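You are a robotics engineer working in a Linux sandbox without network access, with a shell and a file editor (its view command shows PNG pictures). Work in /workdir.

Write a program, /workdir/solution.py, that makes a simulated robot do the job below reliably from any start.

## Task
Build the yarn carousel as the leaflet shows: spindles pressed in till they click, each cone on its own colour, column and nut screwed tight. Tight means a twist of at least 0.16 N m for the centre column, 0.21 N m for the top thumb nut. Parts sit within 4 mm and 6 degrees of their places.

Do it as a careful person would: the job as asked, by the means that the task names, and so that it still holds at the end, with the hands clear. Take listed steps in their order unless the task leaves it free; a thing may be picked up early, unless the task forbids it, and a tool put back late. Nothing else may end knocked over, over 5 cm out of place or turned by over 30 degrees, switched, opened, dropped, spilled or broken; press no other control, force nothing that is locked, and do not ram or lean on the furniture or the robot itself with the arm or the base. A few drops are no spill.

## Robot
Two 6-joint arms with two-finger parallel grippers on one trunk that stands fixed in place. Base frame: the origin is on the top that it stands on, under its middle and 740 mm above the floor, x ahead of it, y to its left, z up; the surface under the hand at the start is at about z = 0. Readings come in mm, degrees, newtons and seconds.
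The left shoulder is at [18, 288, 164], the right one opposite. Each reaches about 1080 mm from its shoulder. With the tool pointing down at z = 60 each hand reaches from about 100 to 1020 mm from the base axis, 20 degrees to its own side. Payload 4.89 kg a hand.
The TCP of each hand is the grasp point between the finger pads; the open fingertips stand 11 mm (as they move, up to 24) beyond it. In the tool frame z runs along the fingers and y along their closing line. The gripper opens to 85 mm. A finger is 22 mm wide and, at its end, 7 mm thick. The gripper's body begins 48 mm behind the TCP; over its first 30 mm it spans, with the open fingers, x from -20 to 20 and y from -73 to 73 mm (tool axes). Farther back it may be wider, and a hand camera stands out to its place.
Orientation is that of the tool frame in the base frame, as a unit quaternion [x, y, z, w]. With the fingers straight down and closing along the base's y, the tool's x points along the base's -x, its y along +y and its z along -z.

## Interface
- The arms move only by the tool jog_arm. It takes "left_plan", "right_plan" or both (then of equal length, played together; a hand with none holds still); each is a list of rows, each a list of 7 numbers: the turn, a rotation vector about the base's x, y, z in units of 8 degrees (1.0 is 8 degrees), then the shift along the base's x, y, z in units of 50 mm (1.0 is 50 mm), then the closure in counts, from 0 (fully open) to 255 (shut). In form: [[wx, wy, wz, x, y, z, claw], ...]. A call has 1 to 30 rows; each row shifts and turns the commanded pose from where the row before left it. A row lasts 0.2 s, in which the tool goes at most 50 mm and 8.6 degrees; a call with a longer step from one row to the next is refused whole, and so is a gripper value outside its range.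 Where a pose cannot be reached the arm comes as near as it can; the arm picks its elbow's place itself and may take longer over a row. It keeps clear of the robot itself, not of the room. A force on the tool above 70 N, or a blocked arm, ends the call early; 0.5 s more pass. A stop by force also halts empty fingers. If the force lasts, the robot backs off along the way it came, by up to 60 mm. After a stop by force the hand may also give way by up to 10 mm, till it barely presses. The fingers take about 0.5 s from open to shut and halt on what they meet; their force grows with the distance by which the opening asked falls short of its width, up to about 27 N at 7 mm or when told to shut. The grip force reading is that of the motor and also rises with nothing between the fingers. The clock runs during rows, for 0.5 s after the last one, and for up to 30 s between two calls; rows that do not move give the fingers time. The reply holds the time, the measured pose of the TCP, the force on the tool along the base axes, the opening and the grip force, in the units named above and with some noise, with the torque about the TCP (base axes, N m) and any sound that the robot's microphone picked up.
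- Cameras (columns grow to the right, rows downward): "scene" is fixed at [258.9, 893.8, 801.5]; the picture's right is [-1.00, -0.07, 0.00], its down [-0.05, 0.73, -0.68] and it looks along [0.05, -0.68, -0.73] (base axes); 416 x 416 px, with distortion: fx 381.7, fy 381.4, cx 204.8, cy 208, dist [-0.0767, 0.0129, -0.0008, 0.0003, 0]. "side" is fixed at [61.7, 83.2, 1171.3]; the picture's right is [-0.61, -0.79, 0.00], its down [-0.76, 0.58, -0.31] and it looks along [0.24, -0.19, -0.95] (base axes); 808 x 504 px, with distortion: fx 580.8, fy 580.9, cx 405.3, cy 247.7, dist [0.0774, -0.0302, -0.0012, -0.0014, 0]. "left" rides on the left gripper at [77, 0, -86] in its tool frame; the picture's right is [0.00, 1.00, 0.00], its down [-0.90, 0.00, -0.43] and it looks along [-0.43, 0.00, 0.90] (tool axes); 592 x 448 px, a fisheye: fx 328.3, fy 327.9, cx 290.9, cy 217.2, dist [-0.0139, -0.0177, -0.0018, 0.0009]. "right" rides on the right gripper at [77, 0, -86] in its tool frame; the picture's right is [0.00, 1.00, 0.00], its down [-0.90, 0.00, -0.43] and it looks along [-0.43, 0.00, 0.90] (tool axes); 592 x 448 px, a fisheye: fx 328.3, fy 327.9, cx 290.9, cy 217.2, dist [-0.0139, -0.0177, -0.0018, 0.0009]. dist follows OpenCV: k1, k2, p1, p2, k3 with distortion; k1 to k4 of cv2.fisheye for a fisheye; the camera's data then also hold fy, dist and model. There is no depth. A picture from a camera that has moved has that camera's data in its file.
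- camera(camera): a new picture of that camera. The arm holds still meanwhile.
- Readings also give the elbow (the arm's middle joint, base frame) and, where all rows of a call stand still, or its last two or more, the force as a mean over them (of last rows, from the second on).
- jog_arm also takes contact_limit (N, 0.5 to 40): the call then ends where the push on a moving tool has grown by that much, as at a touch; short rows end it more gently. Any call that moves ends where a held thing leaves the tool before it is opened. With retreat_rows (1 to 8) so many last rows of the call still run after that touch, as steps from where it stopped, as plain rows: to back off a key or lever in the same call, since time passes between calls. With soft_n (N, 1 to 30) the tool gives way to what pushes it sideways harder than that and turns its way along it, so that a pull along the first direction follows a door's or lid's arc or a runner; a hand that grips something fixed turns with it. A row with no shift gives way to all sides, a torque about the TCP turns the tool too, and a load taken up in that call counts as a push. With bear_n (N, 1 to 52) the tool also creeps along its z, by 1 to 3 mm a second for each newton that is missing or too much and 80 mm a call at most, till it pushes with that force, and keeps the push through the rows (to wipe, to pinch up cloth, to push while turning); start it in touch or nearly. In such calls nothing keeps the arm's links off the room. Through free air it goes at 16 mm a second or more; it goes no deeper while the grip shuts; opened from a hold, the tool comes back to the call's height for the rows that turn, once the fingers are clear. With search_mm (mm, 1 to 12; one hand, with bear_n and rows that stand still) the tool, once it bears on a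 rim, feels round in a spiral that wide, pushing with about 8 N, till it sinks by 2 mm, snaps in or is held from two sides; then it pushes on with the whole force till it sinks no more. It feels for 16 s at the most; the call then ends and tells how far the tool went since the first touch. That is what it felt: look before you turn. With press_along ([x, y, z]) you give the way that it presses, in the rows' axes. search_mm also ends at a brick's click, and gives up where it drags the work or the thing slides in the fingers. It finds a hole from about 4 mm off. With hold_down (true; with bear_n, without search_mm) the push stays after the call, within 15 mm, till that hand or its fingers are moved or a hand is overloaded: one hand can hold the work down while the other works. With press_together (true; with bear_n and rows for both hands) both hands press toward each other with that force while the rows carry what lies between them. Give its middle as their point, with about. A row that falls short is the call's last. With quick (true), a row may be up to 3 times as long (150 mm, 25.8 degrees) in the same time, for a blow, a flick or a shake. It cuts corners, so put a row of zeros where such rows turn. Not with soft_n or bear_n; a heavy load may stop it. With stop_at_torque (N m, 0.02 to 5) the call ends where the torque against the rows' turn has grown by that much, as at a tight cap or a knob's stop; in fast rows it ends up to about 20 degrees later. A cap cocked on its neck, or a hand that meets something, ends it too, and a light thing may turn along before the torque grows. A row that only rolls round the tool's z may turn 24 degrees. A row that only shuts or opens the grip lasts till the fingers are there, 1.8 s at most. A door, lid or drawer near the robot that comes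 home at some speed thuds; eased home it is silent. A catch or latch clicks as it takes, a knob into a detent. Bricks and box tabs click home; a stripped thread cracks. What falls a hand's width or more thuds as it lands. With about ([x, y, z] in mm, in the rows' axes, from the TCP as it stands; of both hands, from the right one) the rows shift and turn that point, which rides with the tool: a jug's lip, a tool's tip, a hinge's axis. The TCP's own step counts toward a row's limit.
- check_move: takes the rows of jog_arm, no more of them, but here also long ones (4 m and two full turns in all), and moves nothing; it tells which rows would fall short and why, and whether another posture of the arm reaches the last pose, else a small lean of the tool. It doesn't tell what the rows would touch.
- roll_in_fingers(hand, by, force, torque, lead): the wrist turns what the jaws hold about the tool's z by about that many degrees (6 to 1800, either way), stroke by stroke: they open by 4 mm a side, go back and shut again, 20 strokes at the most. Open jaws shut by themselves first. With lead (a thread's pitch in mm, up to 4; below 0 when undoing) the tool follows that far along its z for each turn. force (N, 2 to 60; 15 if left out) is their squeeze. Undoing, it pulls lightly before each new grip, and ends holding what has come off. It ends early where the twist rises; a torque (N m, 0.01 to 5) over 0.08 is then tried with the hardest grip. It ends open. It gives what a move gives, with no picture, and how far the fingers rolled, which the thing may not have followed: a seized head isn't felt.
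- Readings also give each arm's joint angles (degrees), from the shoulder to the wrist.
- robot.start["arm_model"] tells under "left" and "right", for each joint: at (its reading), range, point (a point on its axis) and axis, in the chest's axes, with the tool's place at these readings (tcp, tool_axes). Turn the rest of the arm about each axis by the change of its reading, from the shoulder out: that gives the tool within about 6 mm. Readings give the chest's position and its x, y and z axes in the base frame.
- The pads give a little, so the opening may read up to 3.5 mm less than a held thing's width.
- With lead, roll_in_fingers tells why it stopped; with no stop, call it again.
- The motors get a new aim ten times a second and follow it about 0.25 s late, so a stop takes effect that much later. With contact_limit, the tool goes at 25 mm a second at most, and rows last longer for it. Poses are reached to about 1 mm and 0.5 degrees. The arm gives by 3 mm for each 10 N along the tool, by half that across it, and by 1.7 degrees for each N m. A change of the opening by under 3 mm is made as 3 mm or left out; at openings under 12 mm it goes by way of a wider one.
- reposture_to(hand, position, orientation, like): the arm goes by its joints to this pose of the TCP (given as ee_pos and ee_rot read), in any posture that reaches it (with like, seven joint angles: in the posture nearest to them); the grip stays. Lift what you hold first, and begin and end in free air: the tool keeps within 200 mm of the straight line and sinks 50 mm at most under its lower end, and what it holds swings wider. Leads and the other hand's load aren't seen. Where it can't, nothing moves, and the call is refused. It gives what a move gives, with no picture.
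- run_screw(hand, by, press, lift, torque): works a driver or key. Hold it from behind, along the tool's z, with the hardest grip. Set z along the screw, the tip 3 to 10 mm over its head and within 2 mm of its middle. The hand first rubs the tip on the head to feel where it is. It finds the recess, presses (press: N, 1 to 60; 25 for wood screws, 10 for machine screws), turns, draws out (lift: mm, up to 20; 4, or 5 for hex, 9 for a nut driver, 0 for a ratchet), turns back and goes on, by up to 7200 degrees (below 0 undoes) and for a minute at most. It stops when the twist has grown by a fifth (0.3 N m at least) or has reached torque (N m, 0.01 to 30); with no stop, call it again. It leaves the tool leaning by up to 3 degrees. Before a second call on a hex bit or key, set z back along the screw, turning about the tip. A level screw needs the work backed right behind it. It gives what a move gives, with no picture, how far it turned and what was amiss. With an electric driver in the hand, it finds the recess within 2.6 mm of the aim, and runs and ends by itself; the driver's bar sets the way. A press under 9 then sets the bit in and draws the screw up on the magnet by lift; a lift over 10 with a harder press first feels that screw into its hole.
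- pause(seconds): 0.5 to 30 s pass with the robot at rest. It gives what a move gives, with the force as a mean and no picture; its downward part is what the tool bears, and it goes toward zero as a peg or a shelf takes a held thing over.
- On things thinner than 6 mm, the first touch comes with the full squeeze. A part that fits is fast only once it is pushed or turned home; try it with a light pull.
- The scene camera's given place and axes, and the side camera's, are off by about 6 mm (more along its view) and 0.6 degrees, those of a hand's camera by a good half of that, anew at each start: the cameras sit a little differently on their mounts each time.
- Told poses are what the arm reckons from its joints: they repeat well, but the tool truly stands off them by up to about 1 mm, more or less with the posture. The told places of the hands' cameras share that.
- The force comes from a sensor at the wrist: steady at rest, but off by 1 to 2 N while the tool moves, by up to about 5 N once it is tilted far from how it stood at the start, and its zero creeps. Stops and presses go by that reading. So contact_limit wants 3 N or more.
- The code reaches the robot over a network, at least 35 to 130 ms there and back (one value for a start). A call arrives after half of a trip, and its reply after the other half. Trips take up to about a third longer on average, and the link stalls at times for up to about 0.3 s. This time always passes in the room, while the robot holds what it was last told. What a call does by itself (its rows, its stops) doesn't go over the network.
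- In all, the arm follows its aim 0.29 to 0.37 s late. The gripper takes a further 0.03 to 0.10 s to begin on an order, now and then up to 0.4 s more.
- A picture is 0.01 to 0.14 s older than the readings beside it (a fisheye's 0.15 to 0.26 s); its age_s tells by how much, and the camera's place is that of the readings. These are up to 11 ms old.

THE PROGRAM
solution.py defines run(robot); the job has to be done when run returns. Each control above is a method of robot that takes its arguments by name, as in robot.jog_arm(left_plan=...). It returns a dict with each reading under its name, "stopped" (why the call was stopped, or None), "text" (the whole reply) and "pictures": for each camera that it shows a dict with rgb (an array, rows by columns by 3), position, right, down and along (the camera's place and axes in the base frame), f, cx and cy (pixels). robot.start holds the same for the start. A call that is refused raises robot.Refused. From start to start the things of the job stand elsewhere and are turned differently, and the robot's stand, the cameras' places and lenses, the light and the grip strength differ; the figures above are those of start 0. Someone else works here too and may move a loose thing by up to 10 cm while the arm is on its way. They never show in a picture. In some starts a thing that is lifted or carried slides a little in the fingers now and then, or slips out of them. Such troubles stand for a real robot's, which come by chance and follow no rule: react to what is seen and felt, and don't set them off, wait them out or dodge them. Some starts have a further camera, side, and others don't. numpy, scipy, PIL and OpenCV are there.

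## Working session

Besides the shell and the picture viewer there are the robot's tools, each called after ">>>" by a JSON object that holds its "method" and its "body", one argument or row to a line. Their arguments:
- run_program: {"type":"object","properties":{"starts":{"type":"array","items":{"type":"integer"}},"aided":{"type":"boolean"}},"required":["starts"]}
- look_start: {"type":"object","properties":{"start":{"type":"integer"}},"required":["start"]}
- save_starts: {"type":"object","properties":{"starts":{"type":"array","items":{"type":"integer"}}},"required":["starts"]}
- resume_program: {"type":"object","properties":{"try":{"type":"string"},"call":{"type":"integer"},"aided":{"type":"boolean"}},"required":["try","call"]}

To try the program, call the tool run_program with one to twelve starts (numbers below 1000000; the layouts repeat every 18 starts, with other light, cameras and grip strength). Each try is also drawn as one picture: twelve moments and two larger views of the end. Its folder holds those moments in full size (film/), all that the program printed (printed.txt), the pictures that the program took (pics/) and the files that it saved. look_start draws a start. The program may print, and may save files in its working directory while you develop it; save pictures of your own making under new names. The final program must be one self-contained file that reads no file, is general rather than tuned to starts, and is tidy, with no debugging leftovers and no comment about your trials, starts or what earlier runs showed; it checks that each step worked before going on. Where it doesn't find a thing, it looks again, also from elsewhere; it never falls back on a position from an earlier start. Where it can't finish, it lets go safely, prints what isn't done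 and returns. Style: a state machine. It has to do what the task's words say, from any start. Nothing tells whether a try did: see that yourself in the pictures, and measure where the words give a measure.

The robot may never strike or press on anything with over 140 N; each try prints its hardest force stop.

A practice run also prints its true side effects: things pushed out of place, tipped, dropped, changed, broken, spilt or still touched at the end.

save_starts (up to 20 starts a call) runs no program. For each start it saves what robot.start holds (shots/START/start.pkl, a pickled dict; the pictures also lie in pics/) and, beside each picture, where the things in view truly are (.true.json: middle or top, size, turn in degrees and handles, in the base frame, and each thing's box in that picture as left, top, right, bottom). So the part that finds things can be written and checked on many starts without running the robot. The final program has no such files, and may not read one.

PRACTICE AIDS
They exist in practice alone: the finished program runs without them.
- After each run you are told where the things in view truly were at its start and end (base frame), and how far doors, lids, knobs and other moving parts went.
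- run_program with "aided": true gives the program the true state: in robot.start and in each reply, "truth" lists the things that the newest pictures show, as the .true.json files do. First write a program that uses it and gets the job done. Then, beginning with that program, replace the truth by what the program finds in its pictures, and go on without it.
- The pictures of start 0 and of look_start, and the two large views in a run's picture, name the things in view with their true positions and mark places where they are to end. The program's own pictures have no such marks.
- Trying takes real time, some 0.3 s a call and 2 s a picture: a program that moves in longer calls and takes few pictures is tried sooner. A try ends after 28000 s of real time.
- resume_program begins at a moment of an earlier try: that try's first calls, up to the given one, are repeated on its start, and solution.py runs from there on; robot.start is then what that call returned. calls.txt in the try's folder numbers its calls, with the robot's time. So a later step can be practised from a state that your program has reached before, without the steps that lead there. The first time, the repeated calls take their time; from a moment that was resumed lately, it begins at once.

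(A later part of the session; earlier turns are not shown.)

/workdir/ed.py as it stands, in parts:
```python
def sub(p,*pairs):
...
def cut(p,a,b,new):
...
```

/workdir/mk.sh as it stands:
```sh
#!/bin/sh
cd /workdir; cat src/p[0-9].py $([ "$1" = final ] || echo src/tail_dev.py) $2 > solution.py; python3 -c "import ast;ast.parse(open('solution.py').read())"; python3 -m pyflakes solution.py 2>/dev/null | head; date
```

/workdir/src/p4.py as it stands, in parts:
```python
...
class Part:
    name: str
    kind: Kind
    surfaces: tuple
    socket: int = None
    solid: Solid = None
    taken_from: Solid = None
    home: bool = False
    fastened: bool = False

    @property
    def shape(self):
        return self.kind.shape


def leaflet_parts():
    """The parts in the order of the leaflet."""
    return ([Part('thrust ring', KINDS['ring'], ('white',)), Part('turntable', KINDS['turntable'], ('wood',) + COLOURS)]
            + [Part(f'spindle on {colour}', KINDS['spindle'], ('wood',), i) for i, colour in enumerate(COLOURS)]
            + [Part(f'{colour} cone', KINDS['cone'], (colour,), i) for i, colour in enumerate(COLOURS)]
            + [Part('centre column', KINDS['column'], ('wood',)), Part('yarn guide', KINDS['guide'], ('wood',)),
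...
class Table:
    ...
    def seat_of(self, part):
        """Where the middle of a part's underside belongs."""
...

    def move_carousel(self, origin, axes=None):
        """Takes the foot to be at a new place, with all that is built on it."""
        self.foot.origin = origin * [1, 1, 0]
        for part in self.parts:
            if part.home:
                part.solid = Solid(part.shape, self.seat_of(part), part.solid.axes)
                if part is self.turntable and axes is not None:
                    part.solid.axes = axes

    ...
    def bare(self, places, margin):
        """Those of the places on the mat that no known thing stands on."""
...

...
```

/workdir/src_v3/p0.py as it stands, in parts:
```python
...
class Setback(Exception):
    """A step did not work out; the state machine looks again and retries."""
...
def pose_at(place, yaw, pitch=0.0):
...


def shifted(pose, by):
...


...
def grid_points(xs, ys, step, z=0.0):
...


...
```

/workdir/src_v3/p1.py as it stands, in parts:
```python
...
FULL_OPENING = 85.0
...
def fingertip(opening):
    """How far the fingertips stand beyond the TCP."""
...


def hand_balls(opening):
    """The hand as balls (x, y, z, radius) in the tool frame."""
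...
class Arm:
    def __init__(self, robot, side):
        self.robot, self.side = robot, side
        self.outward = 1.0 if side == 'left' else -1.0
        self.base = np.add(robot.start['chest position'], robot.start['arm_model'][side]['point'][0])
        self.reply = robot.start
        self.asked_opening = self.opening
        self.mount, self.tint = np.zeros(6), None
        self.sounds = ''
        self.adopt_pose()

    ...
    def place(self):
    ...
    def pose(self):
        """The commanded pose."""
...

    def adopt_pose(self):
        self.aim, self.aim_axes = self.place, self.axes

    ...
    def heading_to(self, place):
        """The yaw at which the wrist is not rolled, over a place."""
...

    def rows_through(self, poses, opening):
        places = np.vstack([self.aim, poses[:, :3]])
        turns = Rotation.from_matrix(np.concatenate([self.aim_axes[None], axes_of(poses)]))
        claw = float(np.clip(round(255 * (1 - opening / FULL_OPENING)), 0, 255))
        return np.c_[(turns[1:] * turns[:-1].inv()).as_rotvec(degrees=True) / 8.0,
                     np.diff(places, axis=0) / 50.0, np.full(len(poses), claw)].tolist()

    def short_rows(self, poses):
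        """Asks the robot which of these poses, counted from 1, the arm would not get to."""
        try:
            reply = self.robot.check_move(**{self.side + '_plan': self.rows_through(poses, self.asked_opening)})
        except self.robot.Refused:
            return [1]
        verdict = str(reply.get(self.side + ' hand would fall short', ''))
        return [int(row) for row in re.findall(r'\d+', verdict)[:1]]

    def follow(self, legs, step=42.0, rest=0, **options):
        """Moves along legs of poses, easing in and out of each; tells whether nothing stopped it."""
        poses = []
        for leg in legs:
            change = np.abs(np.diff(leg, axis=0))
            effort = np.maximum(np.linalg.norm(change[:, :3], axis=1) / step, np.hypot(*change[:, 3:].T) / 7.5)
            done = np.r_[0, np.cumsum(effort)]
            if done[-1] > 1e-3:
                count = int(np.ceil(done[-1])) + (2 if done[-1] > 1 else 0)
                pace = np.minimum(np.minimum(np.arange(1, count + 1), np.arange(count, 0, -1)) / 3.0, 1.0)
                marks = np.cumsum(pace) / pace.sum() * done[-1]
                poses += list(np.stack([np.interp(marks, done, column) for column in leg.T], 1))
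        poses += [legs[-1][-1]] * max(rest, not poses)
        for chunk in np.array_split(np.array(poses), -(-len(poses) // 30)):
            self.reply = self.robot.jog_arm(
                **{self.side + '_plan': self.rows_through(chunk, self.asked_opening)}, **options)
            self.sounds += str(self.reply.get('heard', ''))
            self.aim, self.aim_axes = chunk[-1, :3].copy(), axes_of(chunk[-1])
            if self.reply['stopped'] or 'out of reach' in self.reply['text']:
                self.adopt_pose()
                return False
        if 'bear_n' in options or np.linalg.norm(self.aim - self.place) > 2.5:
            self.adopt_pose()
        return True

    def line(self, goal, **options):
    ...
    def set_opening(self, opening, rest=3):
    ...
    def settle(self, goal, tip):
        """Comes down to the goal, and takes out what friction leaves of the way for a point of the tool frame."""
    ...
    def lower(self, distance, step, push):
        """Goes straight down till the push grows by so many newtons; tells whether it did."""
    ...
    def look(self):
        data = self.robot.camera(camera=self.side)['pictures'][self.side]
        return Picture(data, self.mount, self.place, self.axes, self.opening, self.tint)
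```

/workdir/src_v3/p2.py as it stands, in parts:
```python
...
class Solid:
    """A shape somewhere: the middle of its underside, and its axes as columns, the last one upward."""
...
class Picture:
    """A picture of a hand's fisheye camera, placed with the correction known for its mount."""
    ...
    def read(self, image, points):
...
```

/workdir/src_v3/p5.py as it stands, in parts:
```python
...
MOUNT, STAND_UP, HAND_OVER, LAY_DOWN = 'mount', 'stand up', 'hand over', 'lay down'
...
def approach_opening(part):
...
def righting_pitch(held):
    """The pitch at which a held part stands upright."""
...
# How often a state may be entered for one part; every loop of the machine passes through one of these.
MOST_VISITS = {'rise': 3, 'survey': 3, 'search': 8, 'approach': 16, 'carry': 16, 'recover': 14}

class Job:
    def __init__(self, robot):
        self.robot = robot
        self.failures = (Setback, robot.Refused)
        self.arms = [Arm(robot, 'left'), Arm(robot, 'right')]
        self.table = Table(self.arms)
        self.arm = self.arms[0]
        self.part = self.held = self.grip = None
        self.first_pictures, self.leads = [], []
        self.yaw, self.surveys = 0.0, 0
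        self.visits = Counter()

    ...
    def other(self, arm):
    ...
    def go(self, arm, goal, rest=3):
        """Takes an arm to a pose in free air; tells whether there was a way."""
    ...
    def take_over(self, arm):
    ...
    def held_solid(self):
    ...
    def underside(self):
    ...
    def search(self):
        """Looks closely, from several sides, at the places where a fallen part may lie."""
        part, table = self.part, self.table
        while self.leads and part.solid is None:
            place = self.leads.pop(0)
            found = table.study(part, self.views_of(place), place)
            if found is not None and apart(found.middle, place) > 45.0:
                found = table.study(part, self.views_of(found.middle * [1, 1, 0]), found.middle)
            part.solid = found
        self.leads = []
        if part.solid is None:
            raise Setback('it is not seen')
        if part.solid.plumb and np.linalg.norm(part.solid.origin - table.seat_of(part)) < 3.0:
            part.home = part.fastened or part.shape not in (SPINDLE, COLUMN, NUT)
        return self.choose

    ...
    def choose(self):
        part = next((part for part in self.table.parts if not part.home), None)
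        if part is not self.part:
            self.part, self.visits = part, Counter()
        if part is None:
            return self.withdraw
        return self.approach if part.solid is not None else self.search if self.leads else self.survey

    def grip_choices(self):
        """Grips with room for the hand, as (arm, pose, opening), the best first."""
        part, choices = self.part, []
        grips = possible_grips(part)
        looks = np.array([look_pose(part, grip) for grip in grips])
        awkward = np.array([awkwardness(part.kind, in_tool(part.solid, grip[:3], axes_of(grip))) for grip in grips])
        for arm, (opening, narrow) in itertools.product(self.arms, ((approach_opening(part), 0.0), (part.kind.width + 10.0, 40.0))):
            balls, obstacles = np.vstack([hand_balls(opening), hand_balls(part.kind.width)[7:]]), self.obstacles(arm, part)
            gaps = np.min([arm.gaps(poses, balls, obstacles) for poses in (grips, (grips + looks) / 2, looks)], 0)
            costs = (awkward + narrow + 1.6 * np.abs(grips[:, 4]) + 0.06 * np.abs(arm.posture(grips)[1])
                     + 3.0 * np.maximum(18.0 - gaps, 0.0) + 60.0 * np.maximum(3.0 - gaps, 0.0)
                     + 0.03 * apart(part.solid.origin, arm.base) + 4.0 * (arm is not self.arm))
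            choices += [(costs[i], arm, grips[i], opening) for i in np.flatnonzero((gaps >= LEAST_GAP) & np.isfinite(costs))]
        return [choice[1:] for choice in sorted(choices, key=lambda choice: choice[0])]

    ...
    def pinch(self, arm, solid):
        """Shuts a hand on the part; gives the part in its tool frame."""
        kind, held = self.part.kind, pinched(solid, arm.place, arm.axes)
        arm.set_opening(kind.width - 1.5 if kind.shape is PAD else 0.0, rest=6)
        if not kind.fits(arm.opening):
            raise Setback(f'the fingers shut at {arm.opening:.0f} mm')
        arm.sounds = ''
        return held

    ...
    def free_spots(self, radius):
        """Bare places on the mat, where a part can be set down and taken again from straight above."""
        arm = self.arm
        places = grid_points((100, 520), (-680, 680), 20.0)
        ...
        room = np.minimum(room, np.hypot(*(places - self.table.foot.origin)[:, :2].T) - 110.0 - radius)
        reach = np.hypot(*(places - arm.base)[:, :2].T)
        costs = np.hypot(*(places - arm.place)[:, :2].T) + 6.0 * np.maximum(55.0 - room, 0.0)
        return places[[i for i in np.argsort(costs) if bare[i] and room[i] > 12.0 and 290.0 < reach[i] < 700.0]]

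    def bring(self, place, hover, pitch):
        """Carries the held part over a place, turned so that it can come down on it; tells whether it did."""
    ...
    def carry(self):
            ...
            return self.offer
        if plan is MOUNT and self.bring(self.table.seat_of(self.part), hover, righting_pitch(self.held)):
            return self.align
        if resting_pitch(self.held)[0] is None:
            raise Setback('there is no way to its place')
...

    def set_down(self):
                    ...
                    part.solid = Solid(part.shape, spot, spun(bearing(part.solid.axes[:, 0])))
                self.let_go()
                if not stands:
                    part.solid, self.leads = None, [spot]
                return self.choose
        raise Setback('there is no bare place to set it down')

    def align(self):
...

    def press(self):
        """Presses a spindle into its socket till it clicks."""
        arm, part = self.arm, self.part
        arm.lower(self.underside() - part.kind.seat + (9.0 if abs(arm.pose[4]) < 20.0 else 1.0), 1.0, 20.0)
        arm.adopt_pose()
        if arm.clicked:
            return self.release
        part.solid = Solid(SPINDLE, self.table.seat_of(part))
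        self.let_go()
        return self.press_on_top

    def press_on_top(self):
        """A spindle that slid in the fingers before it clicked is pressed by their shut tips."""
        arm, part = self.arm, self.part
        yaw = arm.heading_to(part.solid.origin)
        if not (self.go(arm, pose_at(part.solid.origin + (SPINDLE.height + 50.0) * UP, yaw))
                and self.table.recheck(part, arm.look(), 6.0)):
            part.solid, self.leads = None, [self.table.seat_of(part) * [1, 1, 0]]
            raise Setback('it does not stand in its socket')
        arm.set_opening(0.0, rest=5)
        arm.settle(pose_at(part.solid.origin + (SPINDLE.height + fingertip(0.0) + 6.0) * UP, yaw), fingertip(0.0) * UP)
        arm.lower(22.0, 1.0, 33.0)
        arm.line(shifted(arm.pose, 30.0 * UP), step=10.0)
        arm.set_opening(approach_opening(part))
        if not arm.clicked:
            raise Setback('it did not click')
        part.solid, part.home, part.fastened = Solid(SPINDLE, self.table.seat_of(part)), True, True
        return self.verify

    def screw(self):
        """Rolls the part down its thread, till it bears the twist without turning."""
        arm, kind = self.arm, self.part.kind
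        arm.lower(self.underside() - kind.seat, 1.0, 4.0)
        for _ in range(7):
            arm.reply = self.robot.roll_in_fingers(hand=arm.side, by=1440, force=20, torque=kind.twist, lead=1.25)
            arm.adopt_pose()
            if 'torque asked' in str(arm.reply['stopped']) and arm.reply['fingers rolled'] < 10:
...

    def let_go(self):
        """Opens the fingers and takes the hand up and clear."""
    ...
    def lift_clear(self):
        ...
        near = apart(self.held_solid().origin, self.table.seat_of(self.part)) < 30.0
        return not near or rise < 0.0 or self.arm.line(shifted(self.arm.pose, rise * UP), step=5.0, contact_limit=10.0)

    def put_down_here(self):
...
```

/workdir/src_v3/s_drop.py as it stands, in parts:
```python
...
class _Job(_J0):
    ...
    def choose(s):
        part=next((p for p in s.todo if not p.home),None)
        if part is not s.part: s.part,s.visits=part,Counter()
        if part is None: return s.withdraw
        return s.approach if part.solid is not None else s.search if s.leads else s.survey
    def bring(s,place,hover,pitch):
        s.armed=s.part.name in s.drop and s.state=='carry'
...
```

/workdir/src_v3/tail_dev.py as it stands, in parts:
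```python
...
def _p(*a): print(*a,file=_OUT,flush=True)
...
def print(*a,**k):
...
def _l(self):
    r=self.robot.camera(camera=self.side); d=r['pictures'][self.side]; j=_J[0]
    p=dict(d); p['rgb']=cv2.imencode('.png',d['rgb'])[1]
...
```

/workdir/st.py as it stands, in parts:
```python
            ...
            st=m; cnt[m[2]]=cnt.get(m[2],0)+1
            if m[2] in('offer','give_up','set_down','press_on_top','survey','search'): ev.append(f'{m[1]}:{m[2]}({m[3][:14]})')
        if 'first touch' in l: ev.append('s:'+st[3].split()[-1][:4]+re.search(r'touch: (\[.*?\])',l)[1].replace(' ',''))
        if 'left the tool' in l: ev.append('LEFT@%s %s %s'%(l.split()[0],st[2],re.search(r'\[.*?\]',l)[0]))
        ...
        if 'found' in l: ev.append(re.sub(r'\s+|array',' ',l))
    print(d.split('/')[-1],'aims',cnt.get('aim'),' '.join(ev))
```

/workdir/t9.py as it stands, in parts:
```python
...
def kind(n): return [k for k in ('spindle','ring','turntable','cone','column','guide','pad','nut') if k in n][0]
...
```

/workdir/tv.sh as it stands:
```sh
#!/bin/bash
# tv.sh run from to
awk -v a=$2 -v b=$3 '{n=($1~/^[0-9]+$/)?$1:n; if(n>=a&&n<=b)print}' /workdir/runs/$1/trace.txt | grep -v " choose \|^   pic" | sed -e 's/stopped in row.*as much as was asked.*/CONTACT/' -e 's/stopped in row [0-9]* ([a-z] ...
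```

>>> {"method": "resume_program", "body": {
  "try": "023_start48",
  "call": 296,
  "aided": true
}}

```text
start 48: the program ran to its end; ended at 550 s after 38 calls; force stops 0; side effects: cone yellow is still touched; picture: runs/028_start48/film.png
truly, at the start (base frame, mm): iron foot middle [186.0, 108.0, 34.0], turned 94.0 degrees; thrust ring middle [249.0, 467.0, 4.0], turned 160.0 degrees; turntable middle [341.0, 307.0, 17.0], turned 88.0 degrees; yarn cone middle [380.0, 79.0, 32.0], turned 163.0 degrees; yarn cone middle [536.0, -233.0, 32.0], turned -46.0 degrees; yarn cone middle [256.0, -300.0, 32.0], turned -175.0 degrees; yarn cone middle [330.0, -143.0, 32.0], turned -16.0 degrees; yarn cone middle [629.0, -303.0, 32.0], turned -61.0 degrees; yarn cone middle [213.0, -214.0, 32.0], turned -26.0 degrees; yarn guide middle [424.0, 497.0, 8.0], turned 8.0 degrees; felt needle pad middle [353.0, -226.0, 8.0], turned -43.0 degrees; centre column middle [486.0, 352.0, 64.0], turned -18.0 degrees; cone spindle middle [435.0, -75.0, 56.0], turned 0.0 degrees; cone spindle middle [435.0, -117.0, 56.0], turned 0.0 degrees; cone spindle middle [435.0, -159.0, 56.0], turned 0.0 degrees; cone spindle middle [435.0, -201.0, 56.0], turned 0.0 degrees
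truly, at the end (base frame, mm): iron foot middle [186.0, 108.0, 34.0], turned 94.0 degrees; turntable middle [186.0, 109.0, 37.0], turned 41.0 degrees; yarn cone middle [232.0, 149.0, 69.0], turned -130.0 degrees; yarn cone middle [174.0, 171.0, 68.0], turned 123.0 degrees; yarn cone middle [124.0, 130.0, 135.0], turned -118.0 degrees; yarn cone middle [330.0, -143.0, 32.0], turned -16.0 degrees; yarn cone middle [629.0, -303.0, 32.0], turned -61.0 degrees; yarn cone middle [213.0, -214.0, 32.0], turned -26.0 degrees; yarn guide middle [424.0, 497.0, 8.0], turned 8.0 degrees; felt needle pad middle [353.0, -226.0, 8.0], turned -43.0 degrees; centre column middle [486.0, 352.0, 64.0], turned -18.0 degrees; cone spindle middle [232.0, 150.0, 69.0], turned 56.0 degrees; cone spindle middle [174.0, 170.0, 68.0], turned 62.0 degrees; cone spindle middle [126.0, 129.0, 67.0], turned 4.0 degrees; cone spindle middle [139.0, 68.0, 67.0], turned 2.0 degrees; cone spindle middle [197.0, 48.0, 69.0], turned -13.0 degrees
[127.4, 128.7, 155.3] [0.9, -0.1, 0.0]   [([127.0, 129.0, 136.0], 0), ([127.0, 128.0, 68.0], 0)]
[128.2, 129.2, 155.4] [-0.2, -0.1, -0.4]   [([128.0, 129.0, 136.0], 0), ([127.0, 128.0, 68.0], 0)]
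[129.1, 128.5, 155.4] [-1.7, 0.6, 0.6]   [([129.0, 129.0, 136.0], 0), ([128.0, 129.0, 68.0], 0)]
[129.5, 128.2, 155.4] [-1.8, 0.0, 0.2]   [([129.0, 128.0, 136.0], 0), ([128.0, 129.0, 68.0], 0)]
[130.2, 127.7, 155.4] [-3.0, 0.6, 0.3]   [([130.0, 128.0, 136.0], 0), ([128.0, 129.0, 68.0], 1)]
[130.6, 127.6, 155.6] [-3.8, 1.0, 0.2]   [([130.0, 128.0, 136.0], 0), ([129.0, 129.0, 68.0], 1)]
[131.5, 127.9, 155.8] [-5.7, 1.2, 0.7]   [([131.0, 128.0, 137.0], 1), ([129.0, 129.0, 69.0], 2)]
[131.0, 127.5, 155.6] [-3.6, 1.4, 1.0]   [([131.0, 128.0, 136.0], 0), ([129.0, 129.0, 69.0], 1)]
[130.5, 127.6, 155.8] [-1.8, 0.7, 0.4]   [([130.0, 128.0, 136.0], 0), ([128.0, 128.0, 69.0], 1)]
[130.3, 127.6, 155.7] [-1.2, 0.4, 0.4]   [([130.0, 128.0, 136.0], 0), ([128.0, 128.0, 69.0], 1)]
[129.2, 128.6, 155.3] [-0.4, 0.0, -0.2]   [([129.0, 129.0, 136.0], 0), ([128.0, 129.0, 68.0], 0)]
[128.6, 128.4, 155.3] [0.0, -0.4, 0.4]   [([128.0, 128.0, 136.0], 0), ([128.0, 129.0, 68.0], 0)]
[127.4, 128.6, 154.9] [1.3, -0.4, 0.0]   [([127.0, 129.0, 136.0], 0), ([128.0, 129.0, 68.0], 0)]
[126.2, 129.3, 155.0] [2.7, -0.5, -0.1]   [([126.0, 129.0, 136.0], 0), ([127.0, 129.0, 67.0], 0)]
[126.2, 129.3, 155.0] [2.2, -0.8, 0.0]   [([126.0, 129.0, 136.0], 0), ([127.0, 129.0, 67.0], 0)]
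[125.7, 129.3, 155.2] [3.5, -0.8, 0.3]   [([126.0, 130.0, 136.0], 0), ([127.0, 129.0, 67.0], 1)]
[125.4, 129.5, 155.0] [3.9, -0.9, 0.1]   [([125.0, 130.0, 136.0], 0), ([127.0, 129.0, 67.0], 1)]
[124.5, 129.7, 154.7] [5.9, -2.0, -1.9]   [([124.0, 130.0, 136.0], 1), ([127.0, 129.0, 67.0], 2)]
[123.8, 130.2, 154.6] [6.4, -2.2, -0.4]   [([124.0, 130.0, 135.0], 1), ([126.0, 129.0, 67.0], 2)]
```

>>> {"method": "resume_program", "body": {
  "try": "023_start48",
  "call": 251,
  "aided": true
}}

```text
start 48: the program ran to its end; ended at 460 s after 38 calls; force stops 0; side effects: cone red is still touched; picture: runs/029_start48/film.png
truly, at the start (base frame, mm): iron foot middle [186.0, 108.0, 34.0], turned 94.0 degrees; thrust ring middle [249.0, 467.0, 4.0], turned 160.0 degrees; turntable middle [341.0, 307.0, 17.0], turned 88.0 degrees; yarn cone middle [380.0, 79.0, 32.0], turned 163.0 degrees; yarn cone middle [536.0, -233.0, 32.0], turned -46.0 degrees; yarn cone middle [256.0, -300.0, 32.0], turned -175.0 degrees; yarn cone middle [330.0, -143.0, 32.0], turned -16.0 degrees; yarn cone middle [629.0, -303.0, 32.0], turned -61.0 degrees; yarn cone middle [213.0, -214.0, 32.0], turned -26.0 degrees; yarn guide middle [424.0, 497.0, 8.0], turned 8.0 degrees; felt needle pad middle [353.0, -226.0, 8.0], turned -43.0 degrees; centre column middle [486.0, 352.0, 64.0], turned -18.0 degrees; cone spindle middle [435.0, -75.0, 56.0], turned 0.0 degrees; cone spindle middle [435.0, -117.0, 56.0], turned 0.0 degrees; cone spindle middle [435.0, -159.0, 56.0], turned 0.0 degrees; cone spindle middle [435.0, -201.0, 56.0], turned 0.0 degrees
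truly, at the end (base frame, mm): iron foot middle [186.0, 108.0, 34.0], turned 94.0 degrees; turntable middle [186.0, 109.0, 38.0], turned 43.0 degrees; yarn cone middle [235.0, 153.0, 135.0], turned -132.0 degrees; yarn cone middle [536.0, -233.0, 32.0], turned -46.0 degrees; yarn cone middle [256.0, -300.0, 32.0], turned -175.0 degrees; yarn cone middle [330.0, -143.0, 32.0], turned -16.0 degrees; yarn cone middle [629.0, -303.0, 32.0], turned -61.0 degrees; yarn cone middle [213.0, -214.0, 32.0], turned -26.0 degrees; yarn guide middle [424.0, 497.0, 8.0], turned 8.0 degrees; felt needle pad middle [353.0, -226.0, 8.0], turned -43.0 degrees; centre column middle [486.0, 352.0, 64.0], turned -18.0 degrees; cone spindle middle [233.0, 152.0, 66.0], turned 58.0 degrees; cone spindle middle [173.0, 170.0, 67.0], turned 35.0 degrees; cone spindle middle [128.0, 128.0, 69.0], turned 6.0 degrees; cone spindle middle [141.0, 67.0, 70.0], turned 4.0 degrees; cone spindle middle [201.0, 49.0, 69.0], turned -11.0 degrees
[232.2, 150.4, 154.8] [0.4, 0.6, 0.8]   [([232.0, 151.0, 136.0], 0), ([232.0, 150.0, 68.0], 0)]
[231.4, 150.1, 154.9] [1.0, 1.3, 0.7]   [([231.0, 150.0, 136.0], 0), ([232.0, 150.0, 68.0], 0)]
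[230.9, 149.0, 155.0] [2.0, 1.5, 0.9]   [([231.0, 149.0, 136.0], 0), ([232.0, 150.0, 68.0], 0)]
[230.5, 148.9, 155.1] [2.6, 1.7, 0.5]   [([230.0, 149.0, 136.0], 0), ([232.0, 150.0, 68.0], 1)]
[230.1, 148.0, 155.4] [3.8, 2.7, 0.1]   [([230.0, 148.0, 137.0], 1), ([231.0, 150.0, 69.0], 1)]
[229.8, 147.2, 155.5] [3.8, 3.7, 2.1]   [([230.0, 148.0, 136.0], 1), ([231.0, 149.0, 69.0], 2)]
[229.4, 147.1, 155.8] [4.6, 3.8, 0.7]   [([229.0, 148.0, 137.0], 1), ([231.0, 150.0, 69.0], 2)]
[229.4, 147.3, 155.7] [3.1, 2.9, 1.4]   [([229.0, 148.0, 137.0], 1), ([231.0, 150.0, 69.0], 2)]
[229.9, 148.0, 154.9] [2.2, 1.9, 0.9]   [([230.0, 148.0, 136.0], 1), ([231.0, 150.0, 69.0], 1)]
[230.2, 148.3, 154.8] [0.9, 1.0, -0.2]   [([230.0, 148.0, 136.0], 1), ([231.0, 150.0, 69.0], 1)]
[231.2, 148.8, 154.6] [0.6, 0.3, -1.0]   [([231.0, 149.0, 136.0], 1), ([232.0, 150.0, 68.0], 0)]
[231.8, 150.0, 154.5] [0.6, 0.5, -0.4]   [([231.0, 150.0, 136.0], 1), ([232.0, 150.0, 68.0], 0)]
[231.8, 150.0, 154.6] [0.4, 0.2, -0.7]   [([231.0, 150.0, 136.0], 1), ([232.0, 150.0, 68.0], 0)]
[232.6, 150.6, 154.5] [0.0, -0.2, -0.4]   [([232.0, 151.0, 136.0], 1), ([232.0, 150.0, 68.0], 0)]
[233.3, 151.5, 154.5] [-1.8, -2.0, -0.9]   [([233.0, 152.0, 136.0], 1), ([232.0, 151.0, 67.0], 1)]
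[233.4, 151.5, 154.6] [-1.7, -2.4, -0.7]   [([233.0, 152.0, 136.0], 1), ([232.0, 151.0, 67.0], 1)]
[234.1, 152.6, 154.2] [-3.4, -3.3, -0.1]   [([234.0, 153.0, 135.0], 1), ([232.0, 151.0, 67.0], 2)]
[234.4, 153.2, 154.3] [-3.5, -4.0, -1.5]   [([234.0, 153.0, 135.0], 0), ([232.0, 152.0, 67.0], 2)]
[235.1, 153.2, 154.2] [-4.2, -4.0, -1.8]   [([235.0, 153.0, 135.0], 0), ([233.0, 152.0, 66.0], 2)]
```

```bash
cd /workdir && grep '\[20.0\]' runs/023_*/trace.txt | grep 'as much as' | cut -c1-140;  ./tv.sh 023_start48 148 158 140; ./tv.sh 023_start50 274 284 140
```

```text
runs/023_start48/trace.txt:      136 left 227.6 [236.0, 147.0, 105.9] F [0.5, -1.3, 3.1] op 12.1 [20.0] heard: snap / stopped in row 15 (lef
runs/023_start48/trace.txt:      155 left 261.6 [177.9, 168.9, 105.3] F [0.6, -0.5, 3.7] op 12.1 [20.0] heard: snap / stopped in row 16 (lef
runs/023_start50/trace.txt:      281 right 451.2 [256.4, -165.4, 105.6] F [-0.2, -0.5, 3.0] op 12.0 [20.0] heard: snap / stopped in row 16 (
runs/023_start52/trace.txt:      192 right 319.5 [252.4, -53.6, 106.2] F [1.0, 0.2, 3.6] op 11.5 [20.0] heard: snap / stopped in row 16 (rig
runs/023_start52/trace.txt:      211 right 355.4 [221.2, -106.1, 106.5] F [-0.5, -0.5, 3.9] op 11.5 [20.0] heard: snap / stopped in row 15 (
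runs/023_start52/trace.txt:      230 right 391.2 [250.4, -161.0, 107.2] F [-1.6, -2.8, 4.7] op 11.5 [20.0] heard: snap / stopped in row 15 (
runs/023_start58/trace.txt:      194 left 335.2 [167.8, 184.6, 105.8] F [-1.2, 0.8, 4.4] op 12.0 [20.0] head pan, tilt: [20.2, 68.8] / heard
runs/023_start58/trace.txt:      254 right 435.4 [202.9, 85.9, 105.5] F [-0.5, -1.4, 3.7] op 12.0 [20.0] head pan, tilt: [20.2, 68.8] / hear
149 align spindle on orange left [177.5 168.8 143.1 -43.3 -0.2]
 held [-0.4 0.1 82.1] -0.2 under 61.5 op 12.1
150 probe spindle on orange left [177.5 168.8 143.1 -43.3 -0.2]
 154 left 257.7 [177.6, 168.9, 111.6] F [0.3, -0.4, 0.2] op 12.1 [5.0] 
 held [-0.4 0.1 82.1] -0.2 under 29.5 op 12.1
154 press spindle on orange left [177.3 169.1 110.9 -43.3 -0.2]
 155 left 261.6 [177.9, 168.9, 105.3] F [0.6, -0.5, 3.7] op 12.1 [20.0] heard: snap / CONTACT
 held [-0.4 0.1 82.1] -0.2 under 23.2 op 12.1
155 release spindle on orange left [177.9 168.9 105.3 -43.4 -0.4]
157 verify spindle on orange left [177.7 168.9 156.5 -43.4 -0.4]
158 approach spindle on yellow left [177.7 168.9 156.5 -43.4 -0.4]
275 align spindle on blue right [ 255.9 -164.1 143. 29.8 -0.2]
 held [ 0.1 0.2 82. ] -0.2 under 61.4 op 12.0
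276 probe spindle on blue right [ 255.9 -164.1 143. 29.8 -0.2]
 280 right 447.3 [256.1, -165.1, 111.1] F [0.0, 0.1, 0.3] op 12.0 [5.0] 
 held [ 0.1 0.2 82. ] -0.2 under 29.1 op 12.0
280 press spindle on blue right [ 256.4 -165.1 110.8 29.8 -0.2]
 281 right 451.2 [256.4, -165.4, 105.6] F [-0.2, -0.5, 3.0] op 12.0 [20.0] heard: snap / CONTACT
 held [ 0.1 0.2 82. ] -0.2 under 23.6 op 12.0
281 release spindle on blue right [ 256.4 -165.4 105.6 29.5 0.1]
283 verify spindle on blue right [ 256.5 -165.2 156.5 29.5 -0.5]
284 approach spindle on purple right [ 256.5 -165.2 156.5 29.5 -0.5]
```

```bash
cd /workdir && cat > solution.py <<'E'
import numpy as np
def run(robot):
    s=robot.start; h='right'
    p=np.array(s[h+'_ee_pos']); r=(p[:2]-[303,-125.5])/62
    def j(rows,**k):
        o=robot.jog_arm(**{h+'_plan':[[0,0,0,x/50,y/50,z/50,255] for x,y,z in rows]},**k)
        print(o[h+'_ee_pos'],o[h+'_wrist_force'],o[h+'_wrist_torque'][:2],o.get('heard',''),(o['stopped'] or '')[:30]); return o
    j([(0,0,0)]*2)
    for sg,n in ((-1,4),(1,8),(-1,4)):
      for i in range(n): j([(*(sg*r),0)]+[(0,0,0)]*2)
    print('down')
    for i in range(8): j([(0,0,-4)]*2+[(0,0,0)]*2)
E
```

```text
(no output)
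```

>>> {"method": "resume_program", "body": {
  "try": "023_start50",
  "call": 414,
  "aided": false
}}

```text
start 50: the program ran to its end; ended at 724 s after 25 calls; force stops 0; side effects: cone blue is still touched; picture: runs/030_start50/film.png
truly, at the start (base frame, mm): iron foot middle [303.0, -126.0, 34.0], turned 4.0 degrees; thrust ring middle [252.0, 273.0, 4.0], turned -142.0 degrees; turntable middle [217.0, 87.0, 17.0], turned -7.0 degrees; yarn cone middle [327.0, -595.0, 32.0], turned -85.0 degrees; yarn cone middle [394.0, -271.0, 32.0], turned 103.0 degrees; yarn cone middle [202.0, -529.0, 32.0], turned -147.0 degrees; yarn cone middle [445.0, -167.0, 32.0], turned 40.0 degrees; yarn cone middle [481.0, -406.0, 32.0], turned 111.0 degrees; yarn cone middle [152.0, -211.0, 32.0], turned -164.0 degrees; yarn guide middle [420.0, 389.0, 8.0], turned 54.0 degrees; felt needle pad middle [59.0, -165.0, 8.0], turned -99.0 degrees; centre column middle [467.0, 102.0, 64.0], turned 4.0 degrees; cone spindle middle [290.0, -339.0, 56.0], turned 26.0 degrees; cone spindle middle [309.0, -377.0, 56.0], turned 26.0 degrees; cone spindle middle [327.0, -415.0, 56.0], turned 26.0 degrees; cone spindle middle [345.0, -453.0, 56.0], turned 26.0 degrees
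truly, at the end (base frame, mm): iron foot middle [303.0, -126.0, 34.0], turned 4.0 degrees; thrust ring middle [303.0, -126.0, 16.0], turned 165.0 degrees; turntable middle [303.0, -126.0, 37.0], turned -17.0 degrees; yarn cone middle [363.0, -144.0, 68.0], turned 37.0 degrees; yarn cone middle [348.0, -83.0, 68.0], turned 57.0 degrees; yarn cone middle [289.0, -65.0, 68.0], turned -85.0 degrees; yarn cone middle [244.0, -107.0, 68.0], turned 81.0 degrees; yarn cone middle [258.0, -167.0, 72.0], turned 81.0 degrees; yarn cone middle [152.0, -211.0, 32.0], turned -164.0 degrees; yarn guide middle [420.0, 389.0, 8.0], turned 54.0 degrees; felt needle pad middle [59.0, -165.0, 8.0], turned -99.0 degrees; centre column middle [467.0, 102.0, 64.0], turned 4.0 degrees; cone spindle middle [362.0, -144.0, 68.0], turned 88.0 degrees; cone spindle middle [348.0, -83.0, 68.0], turned 102.0 degrees; cone spindle middle [289.0, -65.0, 68.0], turned 106.0 degrees; cone spindle middle [244.0, -108.0, 68.0], turned 106.0 degrees
[257.4, -166.7, 155.4] [-0.3, -0.1, -0.3] [-0.02, 0.0]  
[259.1, -166.1, 155.3] [0.1, 0.5, -0.4] [-0.06, 0.03] pop 
[259.7, -165.2, 155.3] [-0.4, 0.1, 0.0] [-0.02, -0.04]  
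[260.2, -164.5, 155.4] [-0.8, 0.2, -0.4] [-0.06, -0.06]  
[260.8, -163.7, 155.2] [-1.1, -0.5, -0.3] [0.01, -0.05]  
[260.0, -164.6, 155.3] [-0.1, -0.1, -0.1] [0.01, 0.03]  
[259.7, -165.1, 155.2] [0.0, 0.2, -0.8] [-0.02, 0.01]  
[259.0, -166.1, 154.8] [0.0, 0.3, -0.6] [-0.04, 0.0]  
[257.5, -166.3, 154.9] [-0.3, -0.1, -1.1] [0.03, -0.04]  
[257.1, -167.3, 154.8] [0.2, 0.5, -0.5] [-0.06, 0.04]  
[256.7, -168.2, 154.6] [0.5, 0.6, -0.6] [-0.07, 0.09]  
[256.0, -168.9, 154.7] [0.3, 0.2, -1.3] [-0.02, 0.04]  
[255.3, -169.8, 155.6] [0.4, 0.5, -0.8] [-0.08, 0.06]  
[255.7, -168.7, 155.4] [0.3, 0.0, -1.1] [0.01, 0.05]  
[256.6, -168.1, 155.4] [0.4, 0.3, -1.2] [-0.04, 0.05]  
[257.1, -167.2, 155.2] [-0.3, -0.4, -1.2] [0.06, -0.03]  
[257.8, -166.4, 155.4] [0.0, 0.3, -0.7] [-0.03, 0.01]  
down
[257.5, -166.4, 147.4] [0.0, 0.5, -0.3] [-0.06, 0.0]  
[257.8, -166.4, 139.0] [-0.1, 0.7, -0.1] [-0.07, -0.02]  
[257.9, -166.3, 131.4] [0.4, 0.1, 0.1] [0.0, 0.07]  
[257.9, -166.0, 123.1] [0.2, 0.5, 0.2] [-0.07, 0.04]  
[258.0, -166.1, 115.4] [-0.1, 0.5, -0.5] [-0.07, 0.0]  
[258.1, -166.3, 106.9] [0.1, 0.2, -0.4] [-0.07, 0.05]  
[258.2, -166.3, 99.3] [0.6, -0.4, 0.3] [-0.01, 0.13]  
[257.8, -166.4, 91.3] [0.4, 0.1, 0.0] [-0.02, 0.06]
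```

```bash
cd /workdir && cat > e10.py <<'E'
from ed import *
sub('p1.py','''    @property
    def clicked(self):
        """Whether the last thing heard of a push fit is its click."""
        return self.sounds.rfind('snap') > self.sounds.rfind('pop')
''','''    @property
    def push(self):
        """The force with which the hand bears down."""
        return float(self.reply[self.side + '_wrist_force'][2])

    @property
    def clicked(self):
        """Whether the last thing heard of a push fit is its click."""
        return self.sounds.rfind('snap') > self.sounds.rfind('pop')
''','''        data = self.robot.camera(camera=self.side)['pictures'][self.side]
        return Picture(data, self.mount, self.place, self.axes, self.opening, self.tint)
''','''        reply = self.robot.camera(camera=self.side)
        self.sounds += str(reply.get('heard', ''))
        return Picture(reply['pictures'][self.side], self.mount, self.place, self.axes, self.opening, self.tint)
''')
sub('tail_dev.py',"d=r['pictures'][self.side]; j=_J[0]","d=r['pictures'][self.side]; j=_J[0]; self.sounds+=str(r.get('heard',''))\n    if r.get('heard'): _p('      0 camera heard:',r['heard'])")
sub('p4.py','''    def move_carousel(''','''    def is_at_seat(self, part):
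        return part.solid.plumb and np.linalg.norm(part.solid.origin - self.seat_of(part)) < 3.0

    def spindle_under(self, cone):
        return next(part for part in self.parts if part.shape is SPINDLE and part.socket == cone.socket)

    def move_carousel(''')
sub('p5.py','''        self.part = self.held = self.grip = None
''','''        self.part = self.held = self.grip = self.blocked = None
''',"'carry': 16, 'recover': 14}","'carry': 16, 'recover': 14, 'press_on_top': 4}",
'''        if part.solid.plumb and np.linalg.norm(part.solid.origin - table.seat_of(part)) < 3.0:
            part.home = part.fastened or part.shape not in (SPINDLE, COLUMN, NUT)
''','''        part.home = table.is_at_seat(part) and part.shape is not SPINDLE and (part.fastened or not part.kind.twist)
''','''            self.part, self.visits = part, Counter()
        if part is None:
            return self.withdraw
        return self.approach if part.solid is not None else self.search if self.leads else self.survey
''','''            self.part, self.visits, self.blocked = part, Counter(), None
        if part is None:
            return self.withdraw
        if part.solid is None:
            return self.search if self.leads else self.survey
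        return self.press_on_top if part.shape is SPINDLE and self.table.is_at_seat(part) else self.approach
''','''+ 4.0 * (arm is not self.arm))
''','''+ 4.0 * (arm is not self.arm) + 300.0 * (arm is self.blocked))
''','''        arm = self.arm
        places = grid_points((100, 520), (-680, 680), 20.0)
''','''        arm = self.arm
        taker = self.other(arm) if arm is self.blocked else arm
        places = grid_points((100, 520), (-680, 680), 20.0)
''','''        reach = np.hypot(*(places - arm.base)[:, :2].T)
        costs = np.hypot(*(places - arm.place)[:, :2].T) + 6.0 * np.maximum(55.0 - room, 0.0)
        return places[[i for i in np.argsort(costs) if bare[i] and room[i] > 12.0 and 290.0 < reach[i] < 700.0]]
''','''        reach = np.hypot(*(places - taker.base)[:, :2].T)
        usable = bare & (room > 12.0) & (reach > 290.0) & (reach < 700.0)
        places, room = places[usable], room[usable]
        if not len(places):
            return places
        balls, obstacles = hand_balls(approach_opening(self.part)), self.obstacles(taker)
        gaps = np.max([taker.gaps(np.array([pose_at(place + 30.0 * UP, yaw) for place in places]), balls, obstacles)
                       for yaw in (-60.0, 0.0, 60.0)], 0)
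        costs = np.hypot(*(places - arm.place)[:, :2].T) + 6.0 * np.maximum(55.0 - room, 0.0)
        return places[[i for i in np.argsort(costs) if gaps[i] > 8.0]]
''','''        if plan is MOUNT and self.bring(self.table.seat_of(self.part), hover, righting_pitch(self.held)):
            return self.align
''','''        if plan is MOUNT:
            if self.bring(self.table.seat_of(self.part), hover, righting_pitch(self.held)):
                return self.align
            self.blocked = self.arm
''','''        self.let_go()
        return self.verify

    def verify''','''        self.let_go()
        if part.shape is CONE and 'pop' in self.arm.sounds:
            self.table.spindle_under(part).home = False
        return self.verify

    def verify''','''        return not near or rise < 0.0 or self.arm.line(shifted(self.arm.pose, rise * UP), step=5.0, contact_limit=10.0)
''','''        goal = shifted(self.arm.pose, rise * UP)
        return not near or rise < 0.0 or any(
            self.arm.line(goal, step=3.0, contact_limit=np.clip(self.arm.push, 0.0, 20.0) + 10.0) for _ in range(2))
''')
cut('p5.py','    def press(self):','    def screw(self):','''    def press(self):
        """Pushes a spindle into its socket, as hard as the fingers can before they slide on it."""
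        arm, part = self.arm, self.part
        arm.lower(self.underside() - part.kind.seat + (7.0 if abs(arm.pose[4]) < 20.0 else 1.0), 1.0, 20.0)
        arm.adopt_pose()
        part.solid = Solid(SPINDLE, self.held_solid().origin * [1, 1, 0] + part.kind.seat * UP)
        self.let_go()
        return self.press_on_top

    def press_on_top(self):
        """Presses a spindle right home with the shut fingertips."""
        part, seat = self.part, self.table.seat_of(self.part)
        top = part.solid.origin + (SPINDLE.height + fingertip(0.0)) * UP
        for arm in (self.arm, self.other(self.arm)):
            self.take_over(arm)
            yaws = np.r_[arm.pose[3], arm.heading_to(top) + np.array([0.0, 60.0, -60.0, 120.0, -120.0])]
            gaps = arm.gaps(np.array([pose_at(top, yaw) for yaw in yaws]), hand_balls(0.0), self.obstacles(arm, part))
            if any(self.go(arm, pose_at(top + 21.0 * UP, yaw), rest=0) for yaw in yaws[gaps > 4.0]):
                break
        else:
            raise Setback('there is no way to press it')
        arm.set_opening(0.0, rest=5)
        arm.settle(pose_at(top + 6.0 * UP, arm.pose[3]), fingertip(0.0) * UP)
        pressed = arm.lower(20.0, 1.0, 28.0) or arm.push > 20.0
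        felt = top[2] - 6.0 < arm.place[2] < top[2] + 1.0
        arm.line(shifted(arm.pose, 35.0 * UP), step=10.0)
        if not (pressed and felt and (arm.clicked or part.fastened)):
            part.solid, self.leads = None, [seat * [1, 1, 0]]
            raise Setback('it did not click home')
        part.solid, part.home, part.fastened = Solid(SPINDLE, seat), True, True
        return self.choose

''')
sub('s_drop.py','''        if part is not s.part: s.part,s.visits=part,Counter()
        if part is None: return s.withdraw
        return s.approach if part.solid is not None else s.search if s.leads else s.survey
''','''        if part is not s.part: s.part,s.visits,s.blocked=part,Counter(),None
        if part is None: return s.withdraw
        if part.solid is None: return s.search if s.leads else s.survey
        return s.press_on_top if part.shape is SPINDLE and s.table.is_at_seat(part) else s.approach
''')
E
python3 e10.py && ./mk.sh && grep -n "place + 30.0 \* UP" solution.py
```

```text
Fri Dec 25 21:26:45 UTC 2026
1645:        gaps = np.max([taker.gaps(np.array([pose_at(place + 30.0 * UP, yaw) for place in places]), balls, obstacles)
```

```bash
cd /workdir && cat > e11.py <<'E'
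from ed import *
sub('p1.py','''    def __init__(self, robot, side):
        self.robot, self.side = robot, side
''','''    def __init__(self, robot, side, sounds):
        self.robot, self.side, self.sounds = robot, side, sounds
''','''        self.sounds = ''
''','','''    @property
    def clicked(self):
        """Whether the last thing heard of a push fit is its click."""
        return self.sounds.rfind('snap') > self.sounds.rfind('pop')

''','','''    def adopt_pose(self):
''','''    def call(self, control, **arguments):
        """Calls the robot, and notes the sounds of push fits: a snap as one takes, a pop as it comes loose."""
        reply = control(**arguments)
        self.sounds.extend(re.findall('snap|pop', str(reply.get('heard', ''))))
        return reply

    def adopt_pose(self):
''','''            reply = self.robot.check_move(**{self.side + '_plan': self.rows_through(poses, self.asked_opening)})
''','''            reply = self.call(self.robot.check_move, **self.plan_through(poses))
''','''    def rows_through(self, poses, opening):
''','''    def plan_through(self, poses):
''','round(255 * (1 - opening / FULL_OPENING))','round(255 * (1 - self.asked_opening / FULL_OPENING))',
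'''        return np.c_[(turns[1:] * turns[:-1].inv()).as_rotvec(degrees=True) / 8.0,
                     np.diff(places, axis=0) / 50.0, np.full(len(poses), claw)].tolist()
''','''        rows = np.c_[(turns[1:] * turns[:-1].inv()).as_rotvec(degrees=True) / 8.0,
                     np.diff(places, axis=0) / 50.0, np.full(len(poses), claw)]
        return {self.side + '_plan': rows.tolist()}
''','''            self.reply = self.robot.jog_arm(
                **{self.side + '_plan': self.rows_through(chunk, self.asked_opening)}, **options)
            self.sounds += str(self.reply.get('heard', ''))
''','''            self.reply = self.call(self.robot.jog_arm, **self.plan_through(chunk), **options)
''','''        reply = self.robot.camera(camera=self.side)
        self.sounds += str(reply.get('heard', ''))
        return Picture(reply['pictures'][self.side], self.mount, self.place, self.axes, self.opening, self.tint)
''','''        data = self.call(self.robot.camera, camera=self.side)['pictures'][self.side]
        return Picture(data, self.mount, self.place, self.axes, self.opening, self.tint)
''')
sub('tail_dev.py',"r=self.robot.camera(camera=self.side); d=r['pictures'][self.side]; j=_J[0]; self.sounds+=str(r.get('heard',''))","r=self.call(self.robot.camera,camera=self.side); d=r['pictures'][self.side]; j=_J[0]")
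sub('p5.py','''        self.arms = [Arm(robot, 'left'), Arm(robot, 'right')]
''','''        self.sounds = []
        self.arms = [Arm(robot, side, self.sounds) for side in ('left', 'right')]
''','''        arm.sounds = ''
''','''        self.sounds.clear()
''',"'pop' in self.arm.sounds","'pop' in self.sounds",'''        pressed = arm.lower(20.0, 1.0, 28.0) or arm.push > 20.0
        felt = top[2] - 6.0 < arm.place[2] < top[2] + 1.0
''','''        harder = 2.0 * (self.visits['press_on_top'] - 1)
        pressed = arm.lower(20.0 + harder, 1.0, 28.0 + 2.0 * harder) or arm.push > 20.0
        felt = top[2] - 7.0 < arm.place[2] < top[2] + 2.5
''','(arm.clicked or part.fastened)',"(part.fastened or self.sounds[-1:] == ['snap'])",
'''            arm.reply = self.robot.roll_in_fingers(hand=arm.side, by=1440, force=20, torque=kind.twist, lead=1.25)
''','''            arm.reply = arm.call(self.robot.roll_in_fingers, hand=arm.side, by=1440, force=20, torque=kind.twist, lead=1.25)
''')
s=open('st.py').read()
s=s.replace("'set_down','press_on_top','survey'","'survey'").replace("if 'first touch' in l:","if 'first touch' in l and 'pad' not in st[3] and 'nut' not in st[3]:").replace("print(d.split('/')[-1],'aims',cnt.get('aim'),","print(d.split('/')[-1],'aims',cnt.get('aim'),'sd',cnt.get('set_down'),'top',cnt.get('press_on_top'),")
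open('st.py','w').write(s)
E
python3 e11.py && ./mk.sh
```

```text
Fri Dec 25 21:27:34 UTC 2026
```

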